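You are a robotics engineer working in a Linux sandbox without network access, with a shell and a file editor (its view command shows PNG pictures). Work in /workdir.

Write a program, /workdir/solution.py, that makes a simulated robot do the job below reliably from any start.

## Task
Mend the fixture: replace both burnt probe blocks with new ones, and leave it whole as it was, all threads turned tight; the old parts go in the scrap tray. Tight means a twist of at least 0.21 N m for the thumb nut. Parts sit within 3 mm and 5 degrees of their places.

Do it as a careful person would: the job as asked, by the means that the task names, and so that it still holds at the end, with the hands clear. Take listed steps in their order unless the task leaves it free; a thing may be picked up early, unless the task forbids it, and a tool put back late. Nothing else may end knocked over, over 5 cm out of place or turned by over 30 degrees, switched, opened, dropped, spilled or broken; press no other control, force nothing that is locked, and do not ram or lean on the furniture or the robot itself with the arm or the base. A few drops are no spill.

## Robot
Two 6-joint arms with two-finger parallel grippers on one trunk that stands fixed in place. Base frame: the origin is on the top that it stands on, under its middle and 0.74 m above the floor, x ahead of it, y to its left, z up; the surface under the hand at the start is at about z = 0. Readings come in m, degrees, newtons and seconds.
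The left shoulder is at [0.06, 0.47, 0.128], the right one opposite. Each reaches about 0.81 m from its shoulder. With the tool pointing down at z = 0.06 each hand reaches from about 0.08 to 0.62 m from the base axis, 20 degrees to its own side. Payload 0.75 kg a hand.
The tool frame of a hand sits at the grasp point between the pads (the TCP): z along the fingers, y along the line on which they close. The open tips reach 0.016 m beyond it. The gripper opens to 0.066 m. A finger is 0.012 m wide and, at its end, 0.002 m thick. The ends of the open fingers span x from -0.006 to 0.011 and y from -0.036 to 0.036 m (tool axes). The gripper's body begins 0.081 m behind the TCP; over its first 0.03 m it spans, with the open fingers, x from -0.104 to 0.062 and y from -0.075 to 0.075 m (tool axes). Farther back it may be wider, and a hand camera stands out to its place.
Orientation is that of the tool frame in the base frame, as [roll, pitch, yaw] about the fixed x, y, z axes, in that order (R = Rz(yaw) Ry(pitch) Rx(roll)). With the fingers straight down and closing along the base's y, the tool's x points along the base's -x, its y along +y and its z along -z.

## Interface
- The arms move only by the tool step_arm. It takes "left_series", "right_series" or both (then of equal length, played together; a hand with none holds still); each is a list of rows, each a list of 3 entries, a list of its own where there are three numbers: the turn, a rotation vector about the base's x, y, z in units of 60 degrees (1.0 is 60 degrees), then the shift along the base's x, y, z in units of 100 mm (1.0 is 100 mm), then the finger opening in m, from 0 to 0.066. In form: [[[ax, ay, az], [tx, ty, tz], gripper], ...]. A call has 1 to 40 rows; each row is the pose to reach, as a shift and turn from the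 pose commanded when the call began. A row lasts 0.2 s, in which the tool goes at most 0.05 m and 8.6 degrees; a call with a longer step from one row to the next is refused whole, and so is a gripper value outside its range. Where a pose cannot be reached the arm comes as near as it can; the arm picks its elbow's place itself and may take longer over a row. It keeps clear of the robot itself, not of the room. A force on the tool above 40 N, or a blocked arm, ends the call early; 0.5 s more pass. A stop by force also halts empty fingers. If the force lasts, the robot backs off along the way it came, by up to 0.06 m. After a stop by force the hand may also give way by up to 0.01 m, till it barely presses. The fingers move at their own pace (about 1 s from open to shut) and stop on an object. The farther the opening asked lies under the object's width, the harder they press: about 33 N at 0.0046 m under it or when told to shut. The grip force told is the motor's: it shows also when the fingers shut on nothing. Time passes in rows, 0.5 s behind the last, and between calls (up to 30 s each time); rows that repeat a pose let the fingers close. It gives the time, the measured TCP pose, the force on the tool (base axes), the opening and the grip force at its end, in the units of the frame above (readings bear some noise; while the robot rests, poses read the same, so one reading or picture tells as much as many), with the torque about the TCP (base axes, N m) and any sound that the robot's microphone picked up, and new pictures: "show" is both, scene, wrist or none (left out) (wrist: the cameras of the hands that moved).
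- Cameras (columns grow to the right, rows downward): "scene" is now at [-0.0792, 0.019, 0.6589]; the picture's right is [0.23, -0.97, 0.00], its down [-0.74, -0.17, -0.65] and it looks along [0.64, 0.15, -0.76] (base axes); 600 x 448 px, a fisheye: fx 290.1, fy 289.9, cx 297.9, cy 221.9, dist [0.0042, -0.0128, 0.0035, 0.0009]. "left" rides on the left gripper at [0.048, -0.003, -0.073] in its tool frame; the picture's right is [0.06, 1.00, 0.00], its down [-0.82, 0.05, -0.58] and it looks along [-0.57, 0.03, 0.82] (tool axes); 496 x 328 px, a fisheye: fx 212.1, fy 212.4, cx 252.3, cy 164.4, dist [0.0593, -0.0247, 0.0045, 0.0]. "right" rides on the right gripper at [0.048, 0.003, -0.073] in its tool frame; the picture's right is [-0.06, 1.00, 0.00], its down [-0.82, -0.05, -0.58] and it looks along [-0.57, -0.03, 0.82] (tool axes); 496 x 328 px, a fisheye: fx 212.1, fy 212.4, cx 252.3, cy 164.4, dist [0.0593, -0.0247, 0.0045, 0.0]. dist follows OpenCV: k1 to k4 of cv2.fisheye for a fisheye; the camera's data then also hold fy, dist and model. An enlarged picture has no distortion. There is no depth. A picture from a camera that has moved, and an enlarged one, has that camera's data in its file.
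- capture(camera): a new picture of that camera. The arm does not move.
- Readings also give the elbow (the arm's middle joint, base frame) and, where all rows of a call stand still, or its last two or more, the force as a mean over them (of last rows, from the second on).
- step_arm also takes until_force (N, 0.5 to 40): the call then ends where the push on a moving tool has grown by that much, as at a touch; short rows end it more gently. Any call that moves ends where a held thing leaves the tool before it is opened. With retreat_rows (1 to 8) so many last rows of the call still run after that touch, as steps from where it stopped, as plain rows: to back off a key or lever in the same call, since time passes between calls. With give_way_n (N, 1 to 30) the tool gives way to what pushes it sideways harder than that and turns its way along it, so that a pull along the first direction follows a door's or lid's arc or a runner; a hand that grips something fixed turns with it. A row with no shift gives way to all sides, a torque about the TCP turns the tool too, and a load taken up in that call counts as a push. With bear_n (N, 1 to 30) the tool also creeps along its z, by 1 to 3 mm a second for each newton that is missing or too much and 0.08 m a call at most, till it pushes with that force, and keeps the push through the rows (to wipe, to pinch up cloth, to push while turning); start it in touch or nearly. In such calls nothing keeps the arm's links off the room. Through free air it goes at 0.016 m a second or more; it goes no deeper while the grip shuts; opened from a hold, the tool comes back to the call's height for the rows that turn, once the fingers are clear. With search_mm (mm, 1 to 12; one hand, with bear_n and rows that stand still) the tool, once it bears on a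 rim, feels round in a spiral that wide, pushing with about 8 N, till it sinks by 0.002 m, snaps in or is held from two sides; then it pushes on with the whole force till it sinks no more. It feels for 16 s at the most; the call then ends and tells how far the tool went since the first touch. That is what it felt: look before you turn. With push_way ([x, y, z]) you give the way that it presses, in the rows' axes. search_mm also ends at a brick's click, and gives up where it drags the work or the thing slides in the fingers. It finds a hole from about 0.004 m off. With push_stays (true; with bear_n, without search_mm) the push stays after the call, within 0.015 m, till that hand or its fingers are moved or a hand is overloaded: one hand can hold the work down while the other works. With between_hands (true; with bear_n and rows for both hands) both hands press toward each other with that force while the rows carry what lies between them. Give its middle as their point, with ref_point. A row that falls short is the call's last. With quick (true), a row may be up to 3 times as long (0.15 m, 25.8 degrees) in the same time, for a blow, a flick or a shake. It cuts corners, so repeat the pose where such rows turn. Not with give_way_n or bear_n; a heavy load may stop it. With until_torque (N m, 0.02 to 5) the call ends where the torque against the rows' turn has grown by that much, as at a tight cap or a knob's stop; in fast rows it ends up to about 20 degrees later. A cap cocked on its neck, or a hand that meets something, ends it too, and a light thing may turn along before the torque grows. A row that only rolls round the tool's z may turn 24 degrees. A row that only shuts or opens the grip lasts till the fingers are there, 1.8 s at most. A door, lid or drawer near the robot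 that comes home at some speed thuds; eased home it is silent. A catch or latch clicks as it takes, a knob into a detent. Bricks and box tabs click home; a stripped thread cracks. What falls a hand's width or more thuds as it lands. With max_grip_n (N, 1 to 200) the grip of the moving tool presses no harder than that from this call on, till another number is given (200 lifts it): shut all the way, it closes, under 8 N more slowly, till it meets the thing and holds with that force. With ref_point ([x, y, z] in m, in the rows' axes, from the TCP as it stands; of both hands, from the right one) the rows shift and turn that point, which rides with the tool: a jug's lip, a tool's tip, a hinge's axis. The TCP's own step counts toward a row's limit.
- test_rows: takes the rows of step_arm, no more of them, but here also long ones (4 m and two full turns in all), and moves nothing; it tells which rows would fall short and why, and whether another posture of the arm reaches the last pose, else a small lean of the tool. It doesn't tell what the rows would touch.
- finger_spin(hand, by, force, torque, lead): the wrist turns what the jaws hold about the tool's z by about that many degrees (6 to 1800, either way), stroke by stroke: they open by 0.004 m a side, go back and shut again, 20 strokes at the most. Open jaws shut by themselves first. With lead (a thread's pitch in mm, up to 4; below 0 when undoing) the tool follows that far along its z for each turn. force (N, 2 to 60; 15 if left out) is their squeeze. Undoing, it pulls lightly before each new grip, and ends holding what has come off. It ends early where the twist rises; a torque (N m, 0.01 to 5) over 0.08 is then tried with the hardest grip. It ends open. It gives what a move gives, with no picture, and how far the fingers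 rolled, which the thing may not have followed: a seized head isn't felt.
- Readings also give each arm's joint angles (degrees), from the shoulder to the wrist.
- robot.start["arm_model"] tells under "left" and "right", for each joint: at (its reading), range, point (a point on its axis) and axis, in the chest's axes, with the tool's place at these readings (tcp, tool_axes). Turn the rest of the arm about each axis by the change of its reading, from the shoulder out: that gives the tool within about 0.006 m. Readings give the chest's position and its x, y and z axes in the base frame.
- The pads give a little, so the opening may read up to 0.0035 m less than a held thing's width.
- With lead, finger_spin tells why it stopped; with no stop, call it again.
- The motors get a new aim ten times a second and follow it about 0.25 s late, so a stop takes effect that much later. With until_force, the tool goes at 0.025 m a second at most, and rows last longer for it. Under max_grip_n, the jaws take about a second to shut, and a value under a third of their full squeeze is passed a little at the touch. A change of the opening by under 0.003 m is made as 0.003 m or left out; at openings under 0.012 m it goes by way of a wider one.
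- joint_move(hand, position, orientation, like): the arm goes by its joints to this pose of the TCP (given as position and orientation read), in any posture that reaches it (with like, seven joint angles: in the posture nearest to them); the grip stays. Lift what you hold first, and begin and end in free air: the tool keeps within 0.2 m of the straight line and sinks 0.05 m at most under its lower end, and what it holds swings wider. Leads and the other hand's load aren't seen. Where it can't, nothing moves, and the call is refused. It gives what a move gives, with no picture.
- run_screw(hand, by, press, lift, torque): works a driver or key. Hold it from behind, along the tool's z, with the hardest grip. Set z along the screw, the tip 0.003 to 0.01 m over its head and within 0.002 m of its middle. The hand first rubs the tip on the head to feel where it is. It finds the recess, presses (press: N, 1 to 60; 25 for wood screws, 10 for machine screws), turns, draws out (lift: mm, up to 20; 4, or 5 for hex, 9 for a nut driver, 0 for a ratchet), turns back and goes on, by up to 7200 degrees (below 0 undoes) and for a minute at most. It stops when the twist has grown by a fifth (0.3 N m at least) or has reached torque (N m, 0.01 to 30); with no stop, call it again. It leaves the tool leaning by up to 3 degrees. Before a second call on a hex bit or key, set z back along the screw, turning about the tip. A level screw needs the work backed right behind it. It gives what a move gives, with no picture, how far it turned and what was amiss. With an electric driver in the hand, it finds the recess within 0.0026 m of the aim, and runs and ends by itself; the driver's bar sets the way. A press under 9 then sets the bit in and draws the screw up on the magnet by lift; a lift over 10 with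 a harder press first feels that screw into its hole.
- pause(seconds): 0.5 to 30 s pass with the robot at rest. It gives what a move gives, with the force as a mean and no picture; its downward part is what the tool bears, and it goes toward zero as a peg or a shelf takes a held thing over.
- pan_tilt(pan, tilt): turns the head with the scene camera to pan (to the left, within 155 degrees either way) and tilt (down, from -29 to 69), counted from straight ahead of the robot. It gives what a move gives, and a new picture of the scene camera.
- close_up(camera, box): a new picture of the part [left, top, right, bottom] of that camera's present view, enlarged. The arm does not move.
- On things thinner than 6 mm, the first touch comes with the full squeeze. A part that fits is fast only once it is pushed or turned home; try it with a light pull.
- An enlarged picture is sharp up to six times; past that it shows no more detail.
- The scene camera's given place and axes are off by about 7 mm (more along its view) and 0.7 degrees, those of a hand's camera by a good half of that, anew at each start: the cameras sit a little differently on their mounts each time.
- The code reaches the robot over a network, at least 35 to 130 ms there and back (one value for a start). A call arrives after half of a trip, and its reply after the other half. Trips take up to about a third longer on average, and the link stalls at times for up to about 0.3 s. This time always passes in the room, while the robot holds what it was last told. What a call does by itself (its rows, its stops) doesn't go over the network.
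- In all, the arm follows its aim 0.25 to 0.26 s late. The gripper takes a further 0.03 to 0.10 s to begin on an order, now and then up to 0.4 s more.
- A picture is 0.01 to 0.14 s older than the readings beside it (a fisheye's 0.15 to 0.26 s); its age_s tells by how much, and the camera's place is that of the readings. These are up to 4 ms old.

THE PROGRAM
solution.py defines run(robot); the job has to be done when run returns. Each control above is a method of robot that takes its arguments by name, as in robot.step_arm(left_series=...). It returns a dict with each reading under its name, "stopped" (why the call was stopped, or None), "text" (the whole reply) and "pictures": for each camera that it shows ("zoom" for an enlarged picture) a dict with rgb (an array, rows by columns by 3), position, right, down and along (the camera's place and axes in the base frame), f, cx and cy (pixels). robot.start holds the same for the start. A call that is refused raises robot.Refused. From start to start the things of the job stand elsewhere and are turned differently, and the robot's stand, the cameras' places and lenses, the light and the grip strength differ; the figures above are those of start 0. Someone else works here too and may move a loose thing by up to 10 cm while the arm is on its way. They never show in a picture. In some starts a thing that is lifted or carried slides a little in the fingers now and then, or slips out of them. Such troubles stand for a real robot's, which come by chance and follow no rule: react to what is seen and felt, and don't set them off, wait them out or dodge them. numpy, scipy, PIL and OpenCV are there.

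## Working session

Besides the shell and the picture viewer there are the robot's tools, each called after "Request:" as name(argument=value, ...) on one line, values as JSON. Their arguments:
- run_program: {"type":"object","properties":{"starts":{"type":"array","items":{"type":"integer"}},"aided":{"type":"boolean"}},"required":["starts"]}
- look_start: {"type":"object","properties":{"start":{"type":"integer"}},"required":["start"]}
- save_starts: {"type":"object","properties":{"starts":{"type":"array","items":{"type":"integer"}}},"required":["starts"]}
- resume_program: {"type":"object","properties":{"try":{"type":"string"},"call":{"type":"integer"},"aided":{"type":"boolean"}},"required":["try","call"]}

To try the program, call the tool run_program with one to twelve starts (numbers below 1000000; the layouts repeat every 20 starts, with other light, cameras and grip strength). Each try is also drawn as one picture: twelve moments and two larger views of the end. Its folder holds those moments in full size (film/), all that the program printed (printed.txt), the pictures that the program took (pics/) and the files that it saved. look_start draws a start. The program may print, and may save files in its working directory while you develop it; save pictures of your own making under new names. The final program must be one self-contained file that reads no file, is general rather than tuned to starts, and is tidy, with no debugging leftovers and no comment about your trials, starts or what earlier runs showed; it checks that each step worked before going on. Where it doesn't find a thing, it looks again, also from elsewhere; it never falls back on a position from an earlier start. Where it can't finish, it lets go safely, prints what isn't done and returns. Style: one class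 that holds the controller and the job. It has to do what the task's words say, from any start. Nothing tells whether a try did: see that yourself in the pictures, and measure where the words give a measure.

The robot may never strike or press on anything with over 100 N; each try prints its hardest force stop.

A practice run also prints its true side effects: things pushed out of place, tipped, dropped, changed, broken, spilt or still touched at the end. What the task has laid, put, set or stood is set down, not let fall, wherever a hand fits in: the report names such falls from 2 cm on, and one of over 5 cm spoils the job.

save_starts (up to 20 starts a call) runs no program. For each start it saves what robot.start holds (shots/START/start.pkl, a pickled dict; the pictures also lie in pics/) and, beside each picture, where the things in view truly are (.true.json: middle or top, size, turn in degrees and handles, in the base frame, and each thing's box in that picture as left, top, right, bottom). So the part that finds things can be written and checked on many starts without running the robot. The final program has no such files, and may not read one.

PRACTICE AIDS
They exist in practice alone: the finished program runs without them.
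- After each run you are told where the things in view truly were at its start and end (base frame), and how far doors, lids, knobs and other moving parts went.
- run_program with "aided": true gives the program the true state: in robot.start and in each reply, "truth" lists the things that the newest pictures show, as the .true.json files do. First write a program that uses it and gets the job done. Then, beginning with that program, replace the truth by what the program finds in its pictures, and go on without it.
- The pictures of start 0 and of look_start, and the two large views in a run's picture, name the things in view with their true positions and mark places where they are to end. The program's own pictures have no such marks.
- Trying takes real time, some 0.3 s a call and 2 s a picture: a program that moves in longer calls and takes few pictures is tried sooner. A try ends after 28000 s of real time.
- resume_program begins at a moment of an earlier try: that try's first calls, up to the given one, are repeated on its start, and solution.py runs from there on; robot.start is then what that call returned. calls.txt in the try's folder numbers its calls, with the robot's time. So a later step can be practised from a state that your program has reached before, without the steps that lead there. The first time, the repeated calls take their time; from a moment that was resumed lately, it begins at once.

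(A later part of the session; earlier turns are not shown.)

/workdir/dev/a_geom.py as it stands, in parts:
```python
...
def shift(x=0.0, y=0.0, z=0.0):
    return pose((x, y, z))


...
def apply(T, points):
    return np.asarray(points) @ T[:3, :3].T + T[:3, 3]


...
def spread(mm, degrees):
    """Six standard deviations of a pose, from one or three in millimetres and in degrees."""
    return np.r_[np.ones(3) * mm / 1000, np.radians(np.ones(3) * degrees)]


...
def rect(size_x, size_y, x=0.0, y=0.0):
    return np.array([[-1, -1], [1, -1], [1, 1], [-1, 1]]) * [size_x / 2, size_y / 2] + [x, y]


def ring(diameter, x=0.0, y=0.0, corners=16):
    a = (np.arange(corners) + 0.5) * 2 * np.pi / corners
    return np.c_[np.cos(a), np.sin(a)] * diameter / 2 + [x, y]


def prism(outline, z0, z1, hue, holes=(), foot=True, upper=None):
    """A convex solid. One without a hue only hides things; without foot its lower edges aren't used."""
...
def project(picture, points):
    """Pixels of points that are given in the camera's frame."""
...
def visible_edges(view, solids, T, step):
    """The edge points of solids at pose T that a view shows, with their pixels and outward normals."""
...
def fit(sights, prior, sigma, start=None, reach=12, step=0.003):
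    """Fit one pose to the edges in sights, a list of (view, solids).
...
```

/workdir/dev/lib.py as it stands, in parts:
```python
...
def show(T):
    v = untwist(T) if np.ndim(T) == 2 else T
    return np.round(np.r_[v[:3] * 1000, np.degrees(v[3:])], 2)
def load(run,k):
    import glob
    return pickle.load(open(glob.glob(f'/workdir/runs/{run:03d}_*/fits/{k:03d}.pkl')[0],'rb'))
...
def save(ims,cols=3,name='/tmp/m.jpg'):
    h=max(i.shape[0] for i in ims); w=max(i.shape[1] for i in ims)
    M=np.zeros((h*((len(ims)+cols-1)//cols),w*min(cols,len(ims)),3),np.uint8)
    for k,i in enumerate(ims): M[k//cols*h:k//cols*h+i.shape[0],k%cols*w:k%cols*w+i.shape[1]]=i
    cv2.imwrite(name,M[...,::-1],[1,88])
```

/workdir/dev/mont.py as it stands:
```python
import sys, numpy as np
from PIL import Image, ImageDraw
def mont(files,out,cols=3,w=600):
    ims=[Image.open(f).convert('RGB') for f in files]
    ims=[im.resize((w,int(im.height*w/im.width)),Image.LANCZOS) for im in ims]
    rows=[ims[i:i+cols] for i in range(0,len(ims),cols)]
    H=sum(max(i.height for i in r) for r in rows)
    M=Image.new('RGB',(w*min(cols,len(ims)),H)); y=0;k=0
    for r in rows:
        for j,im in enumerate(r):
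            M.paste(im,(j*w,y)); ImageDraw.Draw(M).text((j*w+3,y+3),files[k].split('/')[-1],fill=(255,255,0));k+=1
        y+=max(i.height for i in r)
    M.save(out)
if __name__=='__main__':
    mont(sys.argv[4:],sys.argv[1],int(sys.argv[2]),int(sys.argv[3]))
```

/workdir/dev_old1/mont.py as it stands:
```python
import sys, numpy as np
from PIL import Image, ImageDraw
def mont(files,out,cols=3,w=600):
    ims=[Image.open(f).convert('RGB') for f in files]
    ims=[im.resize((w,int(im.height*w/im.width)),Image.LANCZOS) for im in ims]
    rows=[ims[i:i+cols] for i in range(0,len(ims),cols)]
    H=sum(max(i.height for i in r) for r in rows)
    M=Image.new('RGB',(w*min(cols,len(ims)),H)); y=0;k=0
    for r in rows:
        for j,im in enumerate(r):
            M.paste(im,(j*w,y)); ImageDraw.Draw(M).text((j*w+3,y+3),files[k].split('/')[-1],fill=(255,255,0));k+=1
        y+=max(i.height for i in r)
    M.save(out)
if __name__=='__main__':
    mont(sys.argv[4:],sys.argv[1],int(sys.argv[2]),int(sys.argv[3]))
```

View /tmp/m.jpg

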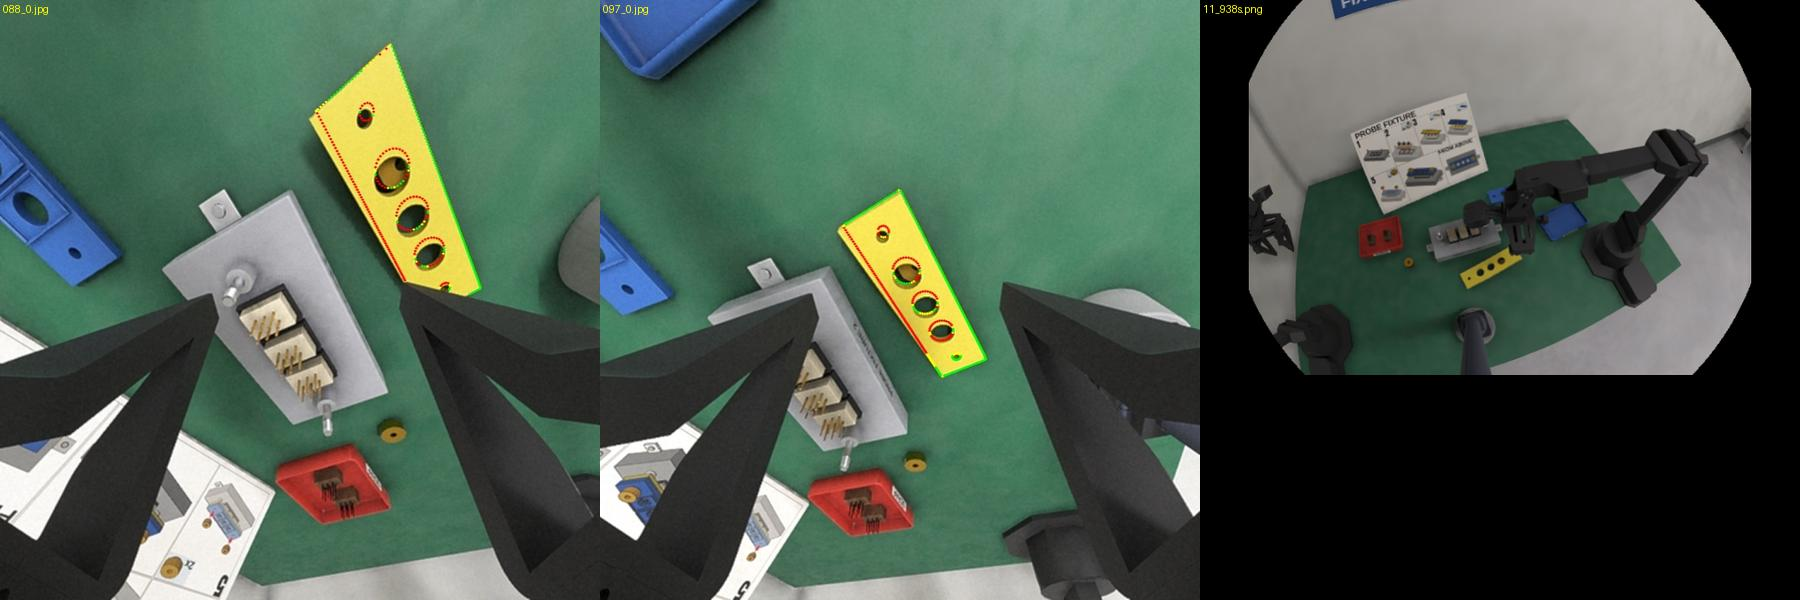

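```bash
cd /workdir && sed -n 132,194p runs/024_start15/printed.txt | cut -c1-150; python3 dev/mont.py /tmp/m.jpg 2 744 runs/024_start15/fits/057_0.jpg runs/024_start15/fits/063_0.jpg
```

```text
   [229] fit#55 sight_loose share 1.00 d [-0.45  0.04 -0.97  0.49 -0.02  0.09]
   [234] t=551.6 settle right n=2 ok=True miss [-0.29 -0.32  0.24 -0.02  0.    0.05]
   [235] fit#56 sight_loose share 1.00 d [-0.25  0.69 -0.08  0.31 -0.07  0.12]
   [237] t=559.4 settle right n=2 ok=True miss [-0.5   0.3   0.1   0.04  0.23 -0.3 ]
== [239] t=562.9 pick_up ['right', 'block'] -> None
   [242] fit#57 sight_held share 0.45 d [ 0.04 -0.9   0.12  0.19  0.02 -0.16]
   [242] fit#58 sight_held share 0.42 d [ 0.01 -0.46  0.82 -0.05 -0.    0.15]
   [242] sight_held [-0.   -0.22 -0.09  0.75 -0.32  0.  ]
   [244] t=576.4 settle right n=2 ok=True miss [-0.04 -0.71 -2.83 -0.33  0.21  0.13]
   [245] fit#59 sight_held share 0.54 d [-0.01 -0.67 -0.24  2.98  0.01 -0.13]
   [245] fit#60 sight_held share 0.27 d [-0.02 -0.76 -0.83 -0.03 -0.09  0.31]
   [245] sight_held [-0.   -0.22 -0.09  0.75 -0.32  0.  ]
   [245] fit#61 sight_fixture share 0.92 d [-0.29 -0.47 -0.89  0.1  -0.26  0.11]
   [245] fit#62 sight_fixture share 0.90 d [ 0.01  0.06 -0.03 -0.01 -0.05  0.  ]
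   [249] t=590.7 settle right n=4 ok=False miss [-2.16 -2.46 -7.81 -0.85  0.22 -0.02]
   [251] feel z 64.0 lag 1.8
   [253] feel z 60.3 lag 5.2
   [254] feel z 59.9 lag 4.5
   [254] insert [-0.04  0.02  4.39 -0.18 -0.12 -0.34] lag 4.5
   [255] fit#63 sight_held share 0.68 d [ 0.16  0.63 -0.47  2.74  0.01  0.14]
   [255] fit#64 sight_held share 0.66 d [ 0.07 -0.27  0.37  0.76 -0.   -0.1 ]
   [255] sight_held [ 0.16  0.42 -0.55  3.49 -0.3   0.15]
   [257] t=626.2 settle right n=1 ok=True miss [ 0.28  0.23  2.15  0.26 -0.14  0.03]
   [258] fit#65 sight_held share 0.52 d [-0.01 -1.12 -0.32 -0.02  0.   -0.13]
   [258] fit#66 sight_held share 0.36 d [ 0.06 -0.33  0.    0.19  0.02  0.16]
   [258] sight_held [ 0.16  0.42 -0.55  3.49 -0.3   0.15]
   [258] fit#67 sight_fixture share 0.90 d [-0.12 -0.28  0.22 -0.   -0.02  0.04]
   [258] fit#68 sight_fixture share 0.86 d [-0.    0.06 -0.03 -0.03 -0.03  0.  ]
   [262] t=640.7 settle right n=4 ok=False miss [-1.84  1.16  0.25  0.07  0.01  0.01]
   [266] feel z 59.7 lag 5.3
   [267] feel z 59.3 lag 4.6
   [268] feel z 59.3 lag 5.0
   [268] insert [ 0.54  0.74  3.55  0.46 -0.18 -0.14] lag 5.0
   [269] fit#69 sight_held share 0.75 d [ 0.03  0.19 -1.13  2.46  0.07  0.03]
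   [269] sight_held [ 0.2   0.68 -1.66  5.95 -0.23  0.19]
== [272] t=677.1 put_on ['right', 'block'] -> None
   [273] fit#70 sight_fixture share 0.91 d [-0.08  0.36  0.13  0.04 -0.03 -0.01]
   [273] fit#71 sight_fixture share 0.87 d [ 0.01  0.04 -0.01 -0.02  0.01 -0.02]
   [273] fit#72 sight_seated share 1.00 d [-0.21  0.11 -0.02  0.07 -0.05 -0.26]
   [273] sight_seated block True raised 0.0
== [273] t=677.1 put_back ['block'] -> None
   [279] fit#73 sight_loose share 1.00 d [-0.02  0.61 -0.23 -0.02 -0.05  0.14]
   [283] t=697.8 settle right n=2 ok=True miss [-0.09  0.27  0.53  0.11  0.05 -0.06]
   [284] fit#74 sight_loose share 1.00 d [ 0.3  -0.08  0.43  0.49  0.04  0.04]
   [286] t=705.6 settle right n=2 ok=True miss [-0.36  0.04  0.68  0.05  0.02  0.06]
== [288] t=708.9 pick_up ['right', 'block'] -> None
   [291] fit#75 sight_held share 0.96 d [ 0.15 -0.24 -0.23 -2.29  0.06 -0.19]
   [291] sight_held [ 0.15 -0.26 -0.91 -1.87  0.04 -0.19]
   [295] t=729.2 settle right n=4 ok=True miss [-1.32  0.26  1.89 -0.04  0.02 -0.13]
   [296] fit#76 sight_held share 0.99 d [ 0.06 -0.03 -0.14 -0.3   0.02  0.05]
   [296] sight_held [ 0.21 -0.29 -1.05 -2.17  0.06 -0.14]
   [296] fit#77 sight_fixture share 0.99 d [-0.1  -0.25  0.18  0.1   0.05 -0.08]
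   [296] fit#78 sight_fixture share 0.98 d [ 0.02 -0.   -0.    0.    0.05 -0.02]
   [298] t=736.7 settle right n=2 ok=True miss [ 0.05  0.26 -0.24  0.07 -0.2  -0.02]
   [302] insert [ 0.28  0.16 -0.4   0.28 -0.43 -0.3 ] lag 4.6
   [303] fit#79 sight_held share 0.71 d [-0.05  0.06  0.1   2.49 -0.   -0.08]
   [303] sight_held [ 0.16 -0.22 -0.95  0.32  0.06 -0.23]
== [306] t=752.2 put_on ['right', 'block'] -> None
   [307] fit#80 sight_fixture share 0.95 d [-0.02 -0.17  0.08 -0.06 -0.18  0.07]
   [307] fit#81 sight_fixture share 0.92 d [ 0.02  0.    0.02 -0.02  0.09 -0.01]
   [307] fit#82 sight_seated share 1.00 d [-0.24 -0.02 -0.25  0.22 -0.07  0.03]
   [307] sight_seated block True raised 0.0
== [307] t=752.2 put_back ['block'] -> None
```

View /tmp/m.jpg

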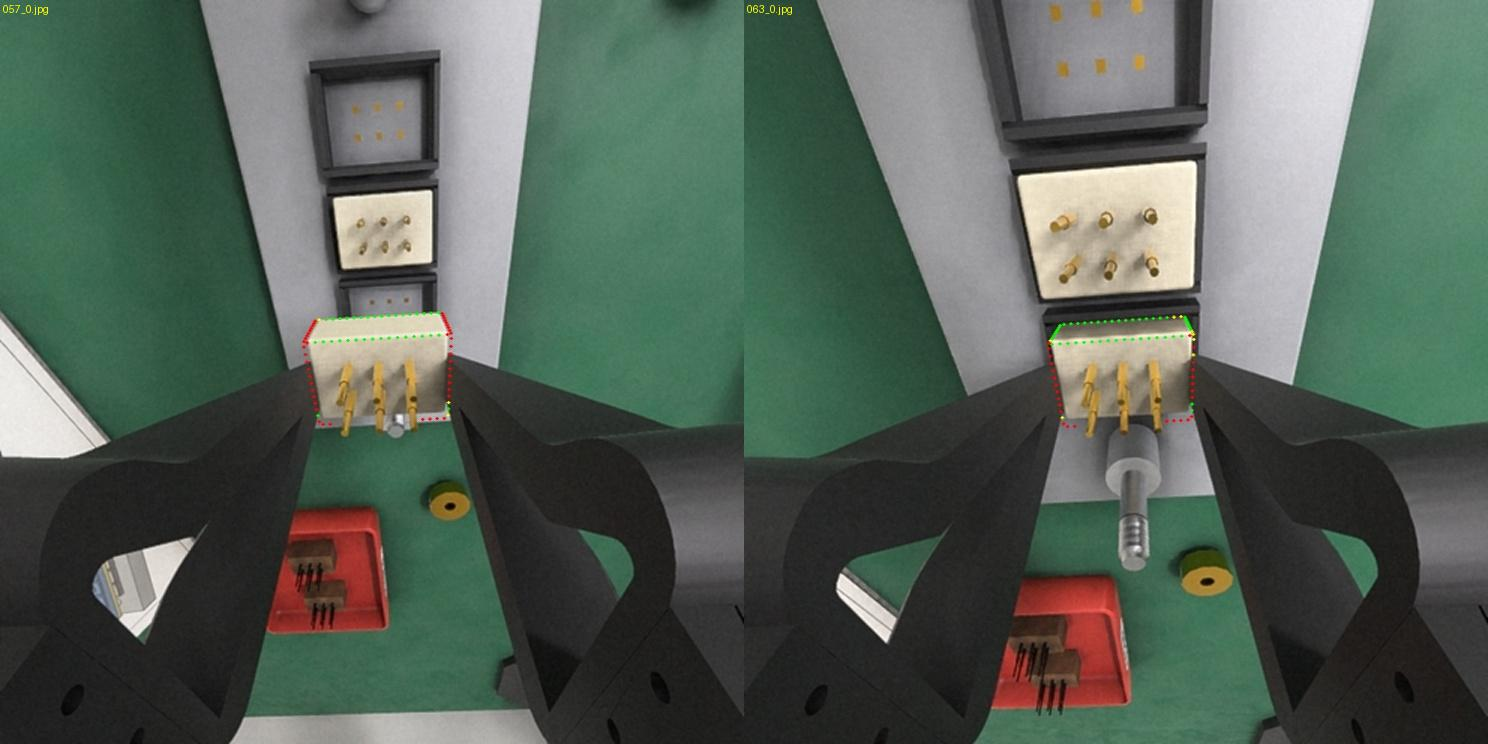

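```bash
cd /workdir
cat > /tmp/t1.py <<'E'
exec(open('/workdir/dev/lib.py').read())
import time,glob,re
def L(run,k): return pickle.load(open(f'/workdir/runs/{run}/fits/{k:03d}.pkl','rb'))
for run in ('024_start15','024_start9','024_start2'):
    txt=open(f'/workdir/runs/{run}/printed.txt').read()
    last=None
    for m in re.finditer(r'\[(\d+)\] fit#(\d+) sight_held',txt):
        if m[1]==last: continue
        last=m[1]
        sights,prior,sigma,start,reach,step=L(run,int(m[2]))
        hue=sights[0][1][0]['hue']
        out=[]
        t=time.time()
        for dz in (0,-.003,-.006):
            T,sh,info=fit(sights,prior,spread([.6,1.5,4],[4,.7,8 if len(sights[0][1][0]['planes'])>10 else 2]),prior@shift(z=dz),reach=10,step=.002)
            out.append(f'{sh:.2f} {show(inv(prior)@T)[1:4].round(1)}')
        print(run[4:],m[2],hue,' | '.join(out),f'{time.time()-t:.2f}s')
E
python3 /tmp/t1.py
```

```text
start15 20 gold 0.82 [ 1.4  3.2 -3.6] | 0.63 [ 1.   3.7 -2. ] | 0.12 [ 0.3  1.6 -0.4] 0.05s
start15 25 gold 0.91 [ 1.4  2.6 -3.3] | 0.73 [ 1.1  3.2 -1.5] | 0.06 [-0.  -0.4  0.1] 0.05s
start15 30 blue 0.93 [ 0.3 -0.2  0.1] | 0.93 [ 0.3 -0.2  0.1] | 0.93 [ 0.3 -0.2  0.1] 0.09s
start15 35 gold 0.99 [-0.3  0.5 -0.2] | 0.99 [-0.3  0.5 -0.2] | 0.99 [-0.3  0.5 -0.2] 0.09s
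start15 43 brown 0.96 [ 0.4 -0.3 -0. ] | 0.96 [ 0.4 -0.3 -0. ] | 0.96 [ 0.4 -0.3 -0. ] 0.05s
start15 51 brown 0.79 [ 1.  -4.1  0.4] | 0.79 [ 1.  -4.1  0.4] | 0.79 [ 1.  -4.1  0.4] 0.06s
start15 57 pale 0.45 [-0.8  0.4  0.8] | 0.46 [-0.7 -0.2  0.3] | 0.45 [-0.8  0.3  0.7] 0.06s
start15 59 pale 0.81 [ 0.1 -2.8  2.6] | 0.81 [ 0.1 -2.8  2.6] | 0.81 [ 0.1 -2.8  2.6] 0.05s
start15 63 pale 0.68 [ 0.6 -0.6  2.6] | 0.68 [ 0.6 -0.6  2.7] | 0.68 [ 0.6 -0.6  2.6] 0.06s
start15 65 pale 0.87 [-0.6 -2.2 -0.2] | 0.87 [-0.6 -2.2 -0.2] | 0.87 [-0.6 -2.2 -0.2] 0.06s
start15 69 pale 0.85 [ 0.3 -1.8  2.3] | 0.86 [ 0.3 -1.8  2.3] | 0.86 [ 0.3 -1.8  2.3] 0.05s
start15 75 pale 0.97 [-0.2 -0.5 -2.4] | 0.97 [-0.2 -0.5 -2.4] | 0.97 [-0.2 -0.5 -2.4] 0.05s
start15 76 pale 0.99 [ 0.  -0.2 -0.3] | 0.96 [ 0.2 -0.4  2.6] | 0.96 [ 0.2 -0.4  2.6] 0.05s
start15 79 pale 0.71 [0.1 0.1 2.5] | 0.71 [0.1 0.1 2.5] | 0.71 [0.1 0.1 2.5] 0.05s
start9 20 gold 0.88 [ 1.1  2.9 -3. ] | 0.86 [ 1.1  2.9 -3. ] | 0.83 [ 1.1  2.9 -2.9] 0.05s
start9 25 gold 0.97 [ 1.4  2.2 -2.7] | 0.97 [ 1.4  2.2 -2.7] | 0.97 [ 1.4  2.2 -2.7] 0.05s
start9 30 blue 0.93 [0.4 0.1 0.1] | 0.92 [0.4 0.1 0.1] | 0.93 [0.4 0.1 0.1] 0.10s
start9 35 gold 0.98 [-0.6  0.9 -0.1] | 0.98 [-0.6  0.9 -0.1] | 0.98 [-0.6  0.9 -0.1] 0.10s
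start9 43 brown 0.85 [ 0.7 -0.5 -0. ] | 0.85 [ 0.7 -0.5  0. ] | 0.85 [ 0.7 -0.5  0. ] 0.06s
start9 51 brown 0.87 [ 0.9 -0.4 -0.7] | 0.87 [ 0.9 -0.4 -0.7] | 0.87 [ 0.9 -0.4 -0.7] 0.06s
start9 56 pale 0.99 [-0.1 -0.9 -2.8] | 0.99 [-0.1 -0.9 -2.8] | 0.99 [-0.1 -0.9 -2.8] 0.05s
start9 57 pale 0.99 [-0.  -0.2 -0.4] | 0.99 [-0.  -0.2 -0.4] | 0.99 [ 0.2 -0.3  2.8] 0.05s
start9 60 pale 0.90 [-0.1 -0.   2.1] | 0.90 [-0.1 -0.   2.1] | 0.92 [-0.1 -0.1  2.1] 0.04s
start9 66 pale 0.98 [ 0.1 -0.6 -3.1] | 0.99 [ 0.2 -0.8  0.2] | 0.99 [ 0.2 -0.8  0.2] 0.04s
start9 67 pale 0.99 [ 0.1 -0.3  2.7] | 0.99 [ 0.1 -0.3  2.7] | 0.99 [ 0.1 -0.3  2.7] 0.04s
start9 70 pale 0.76 [0.  0.5 0.4] | 0.76 [0.  0.5 0.4] | 0.76 [0.  0.5 0.4] 0.04s
start9 76 gold 0.97 [0.2 0.  0.4] | 0.97 [0.2 0.  0.4] | 0.97 [0.2 0.  0.4] 0.07s
start9 77 gold 0.97 [ 0. -0.  0.] | 0.97 [ 0. -0.  0.] | 0.97 [ 0. -0.  0.] 0.07s
start9 78 gold 0.92 [-0.1  0.2 -0.8] | 0.92 [-0.1  0.2 -0.8] | 0.92 [-0.1  0.2 -0.8] 0.07s
start9 84 blue 0.88 [-0.4  0.3  0. ] | 0.88 [-0.4  0.3  0. ] | 0.88 [-0.4  0.3  0. ] 0.07s
start9 85 blue 0.90 [ 0.1 -0.1  0. ] | 0.90 [ 0.1 -0.1  0. ] | 0.90 [ 0.1 -0.1  0. ] 0.07s
start9 86 blue 0.91 [-0.  -0.  -0.3] | 0.91 [-0.  -0.  -0.3] | 0.91 [-0.  -0.  -0.3] 0.09s
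start9 92 gold 1.00 [ 0.5  0.7 -1.4] | 1.00 [ 0.5  0.7 -1.4] | 1.00 [ 0.5  0.7 -1.4] 0.05s
start9 93 gold 1.00 [ 0.   0.2 -0. ] | 1.00 [ 0.   0.1 -0. ] | 1.00 [ 0.   0.1 -0. ] 0.05s
start9 96 gold 0.93 [-0.  -0.  -0.5] | 0.93 [-0.1 -0.  -0.5] | 0.93 [-0.1 -0.  -0.5] 0.05s
start9 109 gold 1.00 [ 0.5  0.9 -0.9] | 1.00 [ 0.5  0.9 -0.9] | 1.00 [ 0.5  0.9 -0.9] 0.05s
start9 110 gold 0.98 [-0.  -0.  -0.1] | 0.98 [-0.  -0.  -0.1] | 0.98 [-0.  -0.  -0.1] 0.05s
start9 113 gold 0.98 [ 0.1 -0.2 -0.4] | 0.98 [ 0.1 -0.2 -0.5] | 0.98 [ 0.1 -0.2 -0.4] 0.05s
start2 20 gold 1.00 [ 1.6  1.  -3. ] | 1.00 [ 1.6  1.  -3. ] | 1.00 [ 1.6  1.  -3.1] 0.05s
start2 25 gold 0.87 [ 1.7  2.1 -3. ] | 0.87 [ 1.7  2.1 -3. ] | 0.74 [ 1.4  2.4 -2.6] 0.04s
start2 30 blue 0.90 [-0.2  0.3  0. ] | 0.90 [-0.2  0.3  0. ] | 0.91 [-0.2  0.3  0. ] 0.08s
start2 35 gold 0.99 [-0.   0.9 -0.4] | 0.99 [-0.   0.9 -0.4] | 0.99 [-0.   0.9 -0.4] 0.08s
start2 42 brown 0.97 [ 0.4 -1.3  0.6] | 0.97 [ 0.4 -1.4  0.6] | 0.97 [ 0.4 -1.4  0.6] 0.05s
```

```bash
cd /workdir && cat > /tmp/t2.py <<'E'
exec(open('/workdir/dev/lib.py').read())
def L(run,k): return pickle.load(open(f'/workdir/runs/{run}/fits/{k:03d}.pkl','rb'))
def wire(view,solids,T,box,scale=5):
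    x0,y0,x1,y1=box
    im=cv2.resize(view['rgb'][y0:y1,x0:x1],None,fx=scale,fy=scale,interpolation=cv2.INTER_CUBIC)
    P,uv,n,o,hues=visible_edges(view,solids,T,.001)
    for p in uv: cv2.circle(im,tuple(int(v) for v in np.round(((p-[x0,y0]+.5)*scale-.5)*16)),20,(255,0,255),-1,cv2.LINE_AA,4)
    return im
pins=[prism(ring(.0024,x,y,8),.018,.038,'gold',foot=False) for x in (-.0075,0,.0075) for y in (-.0045,.0045)]
ims=[]
for run,k in (('024_start9',56),('024_start9',60),('024_start15',76)):
    sights,prior,sigma,start,reach,step=L(run,k)
    v,s=sights[0]
    T,sh,_=fit(sights,prior,sigma,step=.002)
    ims.append(wire(v,s[:1]+pins,T,(190,180,310,310)))
for run,k in (('024_start15',72),('024_start15',74),('024_start15',82)):
    sights,prior,sigma,start,reach,step=L(run,k)
    v,s=sights[0]
    T,sh,_=fit(sights,prior,sigma,step=.002)
    c=project(v,apply(inv(v['camera'])@T,(0,0,.02))).astype(int)
    ims.append(wire(v,s[:1]+pins,T,(c[0]-60,c[1]-65,c[0]+60,c[1]+65)))
save(ims)
E
python3 /tmp/t2.py
```

```text
(no output)
```

View /tmp/m.jpg

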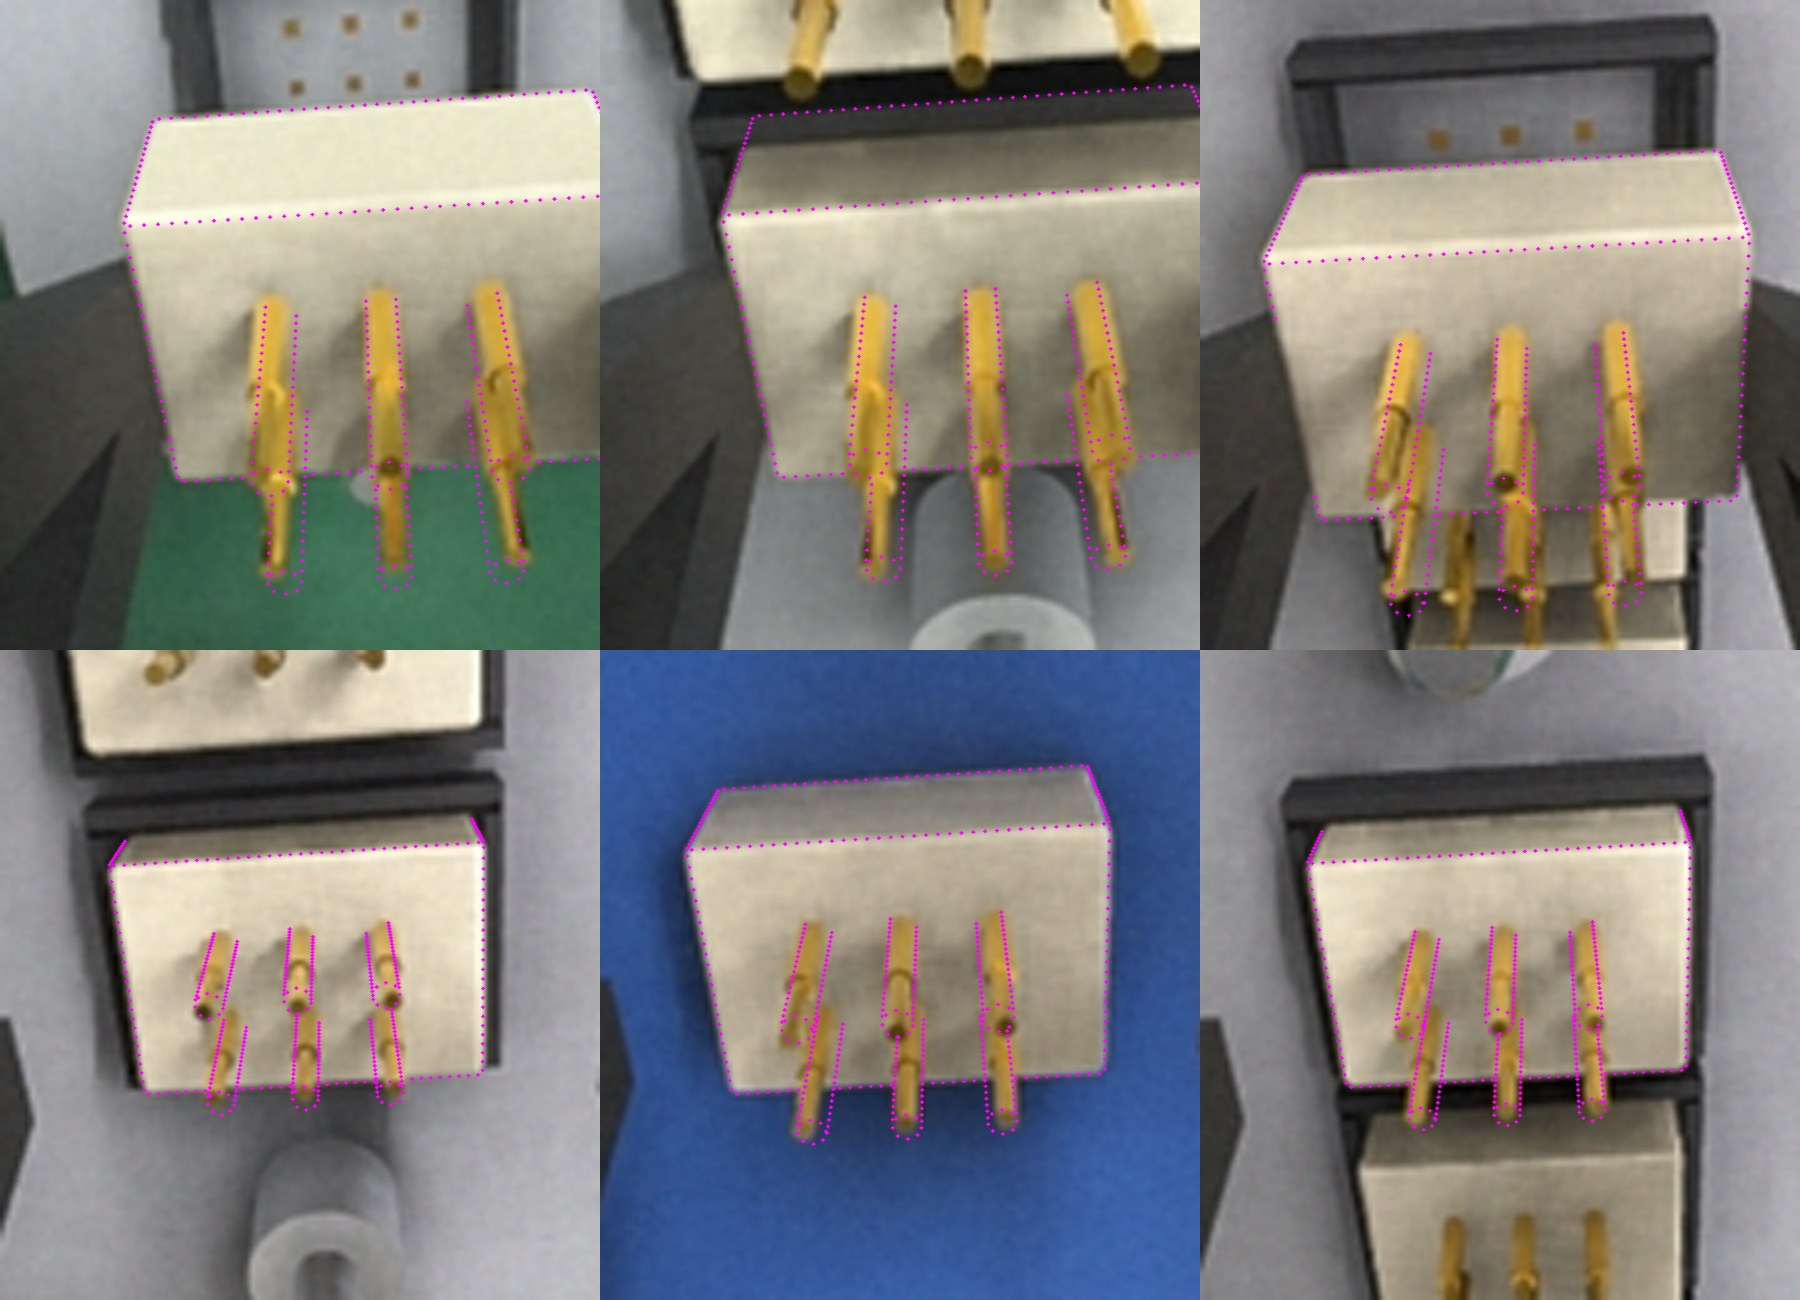

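```bash
cd /workdir && cat > /tmp/t3.py <<'E'
exec(open('/workdir/dev/lib.py').read())
import re
def L(run,k): return pickle.load(open(f'/workdir/runs/{run}/fits/{k:03d}.pkl','rb'))
def model(px,py,d0,d1,h):
    return [prism(rect(.036,.024),0,.018,'pale')]+[prism(ring(d0,x,y,6),.018,h,'gold',foot=False,upper=ring(d1,x,y,6)) for x in (-px,0,px) for y in (-py,py)]
cases=[('024_start9',56),('024_start9',57),('024_start9',66),('024_start15',76),('024_start15',75),('024_start15',72),('024_start15',74),('024_start15',82),('024_start15',55),('024_start15',56)]
D=[L(*c) for c in cases]
for py in (.004,.0045,.005):
  for d0,d1 in ((.0026,.0018),(.003,.002)):
    for h in (.037,.038):
        m=model(.008,py,d0,d1,h); R=[]
        for sights,prior,sigma,*_ in D:
            T,sh,_=fit([(sights[0][0],m)],prior,spread([1,1.5,4],[4,1,2]),reach=8,step=.002); R.append(np.r_[sh,show(inv(prior)@T)[3]])
        R=np.array(R); print(py,d0,d1,h,R[:,0].mean().round(3),R[:,1])
E
python3 /tmp/t3.py
```

```text
0.004 0.0026 0.0018 0.037 0.891 [-2.15  0.87 -1.01  0.99 -0.73 -0.85  0.98 -1.04  0.48  0.2 ]
0.004 0.0026 0.0018 0.038 0.915 [-0.77  1.94 -0.64  1.81 -0.27  0.    0.26 -0.06  0.8  -0.12]
0.004 0.003 0.002 0.037 0.885 [-2.39  0.43 -1.37  0.45 -1.34 -0.64  0.9  -0.89  0.45  0.65]
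0.004 0.003 0.002 0.038 0.896 [-0.95  1.67 -0.76  1.59 -0.46  0.25  0.36  0.07  0.76  0.02]
0.0045 0.0026 0.0018 0.037 0.873 [-1.7   1.07 -0.29  0.74 -0.73  0.47  0.64  0.    0.87  0.04]
0.0045 0.0026 0.0018 0.038 0.884 [0.3  2.77 0.21 2.38 0.45 0.92 0.86 0.51 0.42 0.5 ]
0.0045 0.003 0.002 0.037 0.865 [-1.55  0.45 -0.11  0.15 -0.34  0.88  0.62  0.26  0.81  0.11]
0.0045 0.003 0.002 0.038 0.877 [0.21 2.25 0.11 1.91 0.27 1.4  0.92 0.86 0.36 0.63]
0.005 0.0026 0.0018 0.037 0.868 [-0.16  2.27  0.06  1.99 -0.39  1.03  0.78  0.52  1.22  0.38]
0.005 0.0026 0.0018 0.038 0.857 [0.79 0.37 0.65 0.12 0.59 1.33 0.89 1.16 0.86 0.56]
0.005 0.003 0.002 0.037 0.855 [-0.38  1.94  0.05  1.77 -0.36  0.88  0.87  0.72  1.15  0.46]
0.005 0.003 0.002 0.038 0.845 [ 0.66  0.04  0.52 -0.15  0.36  1.35  0.83  1.2   0.74  0.48]
```

```bash
cd /workdir
printf 'def run(robot):\n    print("idle")\n' > solution.py
```

```text
(no output)
```

Request:
resume_program(try="024_start15", call=326)

```text
start 15: the program ran to its end; ended at 791 s after 0 calls; force stops 0; side effects: none; picture: runs/026_start15/film.png
truly, at the start (base frame, m): probe block middle [0.221, -0.336, 0.023], turned -85.0 degrees; probe block middle [0.275, -0.05, 0.049], turned -90.0 degrees; probe block middle [0.227, -0.396, 0.023], turned -85.0 degrees; guide plate middle [0.275, -0.05, 0.053], turned -90.0 degrees; nest plate middle [0.275, -0.05, 0.063], turned -90.0 degrees; thumb nut middle [0.275, 0.02, 0.075], turned -90.0 degrees; thumb nut middle [0.275, -0.12, 0.075], turned -90.0 degrees; burnt probe block middle [0.275, -0.016, 0.049], turned -90.0 degrees; burnt probe block middle [0.275, -0.084, 0.049], turned -90.0 degrees; scrap tray inside top [0.355, 0.22, 0.004], turned -90.0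 degrees; block tray middle [0.224, -0.366, 0.008], turned -85.0 degrees; scrap tray middle [0.355, 0.22, 0.013], turned -90.0 degrees
truly, at the end (base frame, m): probe block middle [0.275, -0.016, 0.049], turned -90.0 degrees; probe block middle [0.275, -0.05, 0.049], turned -90.0 degrees; probe block middle [0.275, -0.084, 0.049], turned -90.0 degrees; guide plate middle [0.153, -0.052, 0.013], turned -85.0 degrees; nest plate middle [0.395, -0.259, 0.006], turned -90.0 degrees; thumb nut middle [0.239, 0.135, 0.008], turned -165.0 degrees; thumb nut middle [0.15, -0.131, 0.008], turned -152.0 degrees; burnt probe block middle [0.353, 0.192, 0.023], turned -89.0 degrees; burnt probe block middle [0.352, 0.252, 0.023], turned -90.0 degrees; scrap tray inside top [0.355, 0.22, 0.004], turned -90.0 degrees; scrap tray middle [0.355, 0.22, 0.013], turned -90.0 degrees; leaflet middle [0.582, 0.013, 0.133], turned -80.0 degrees; block tray middle [0.224, -0.366, 0.008], turned -85.0 degrees
idle
```

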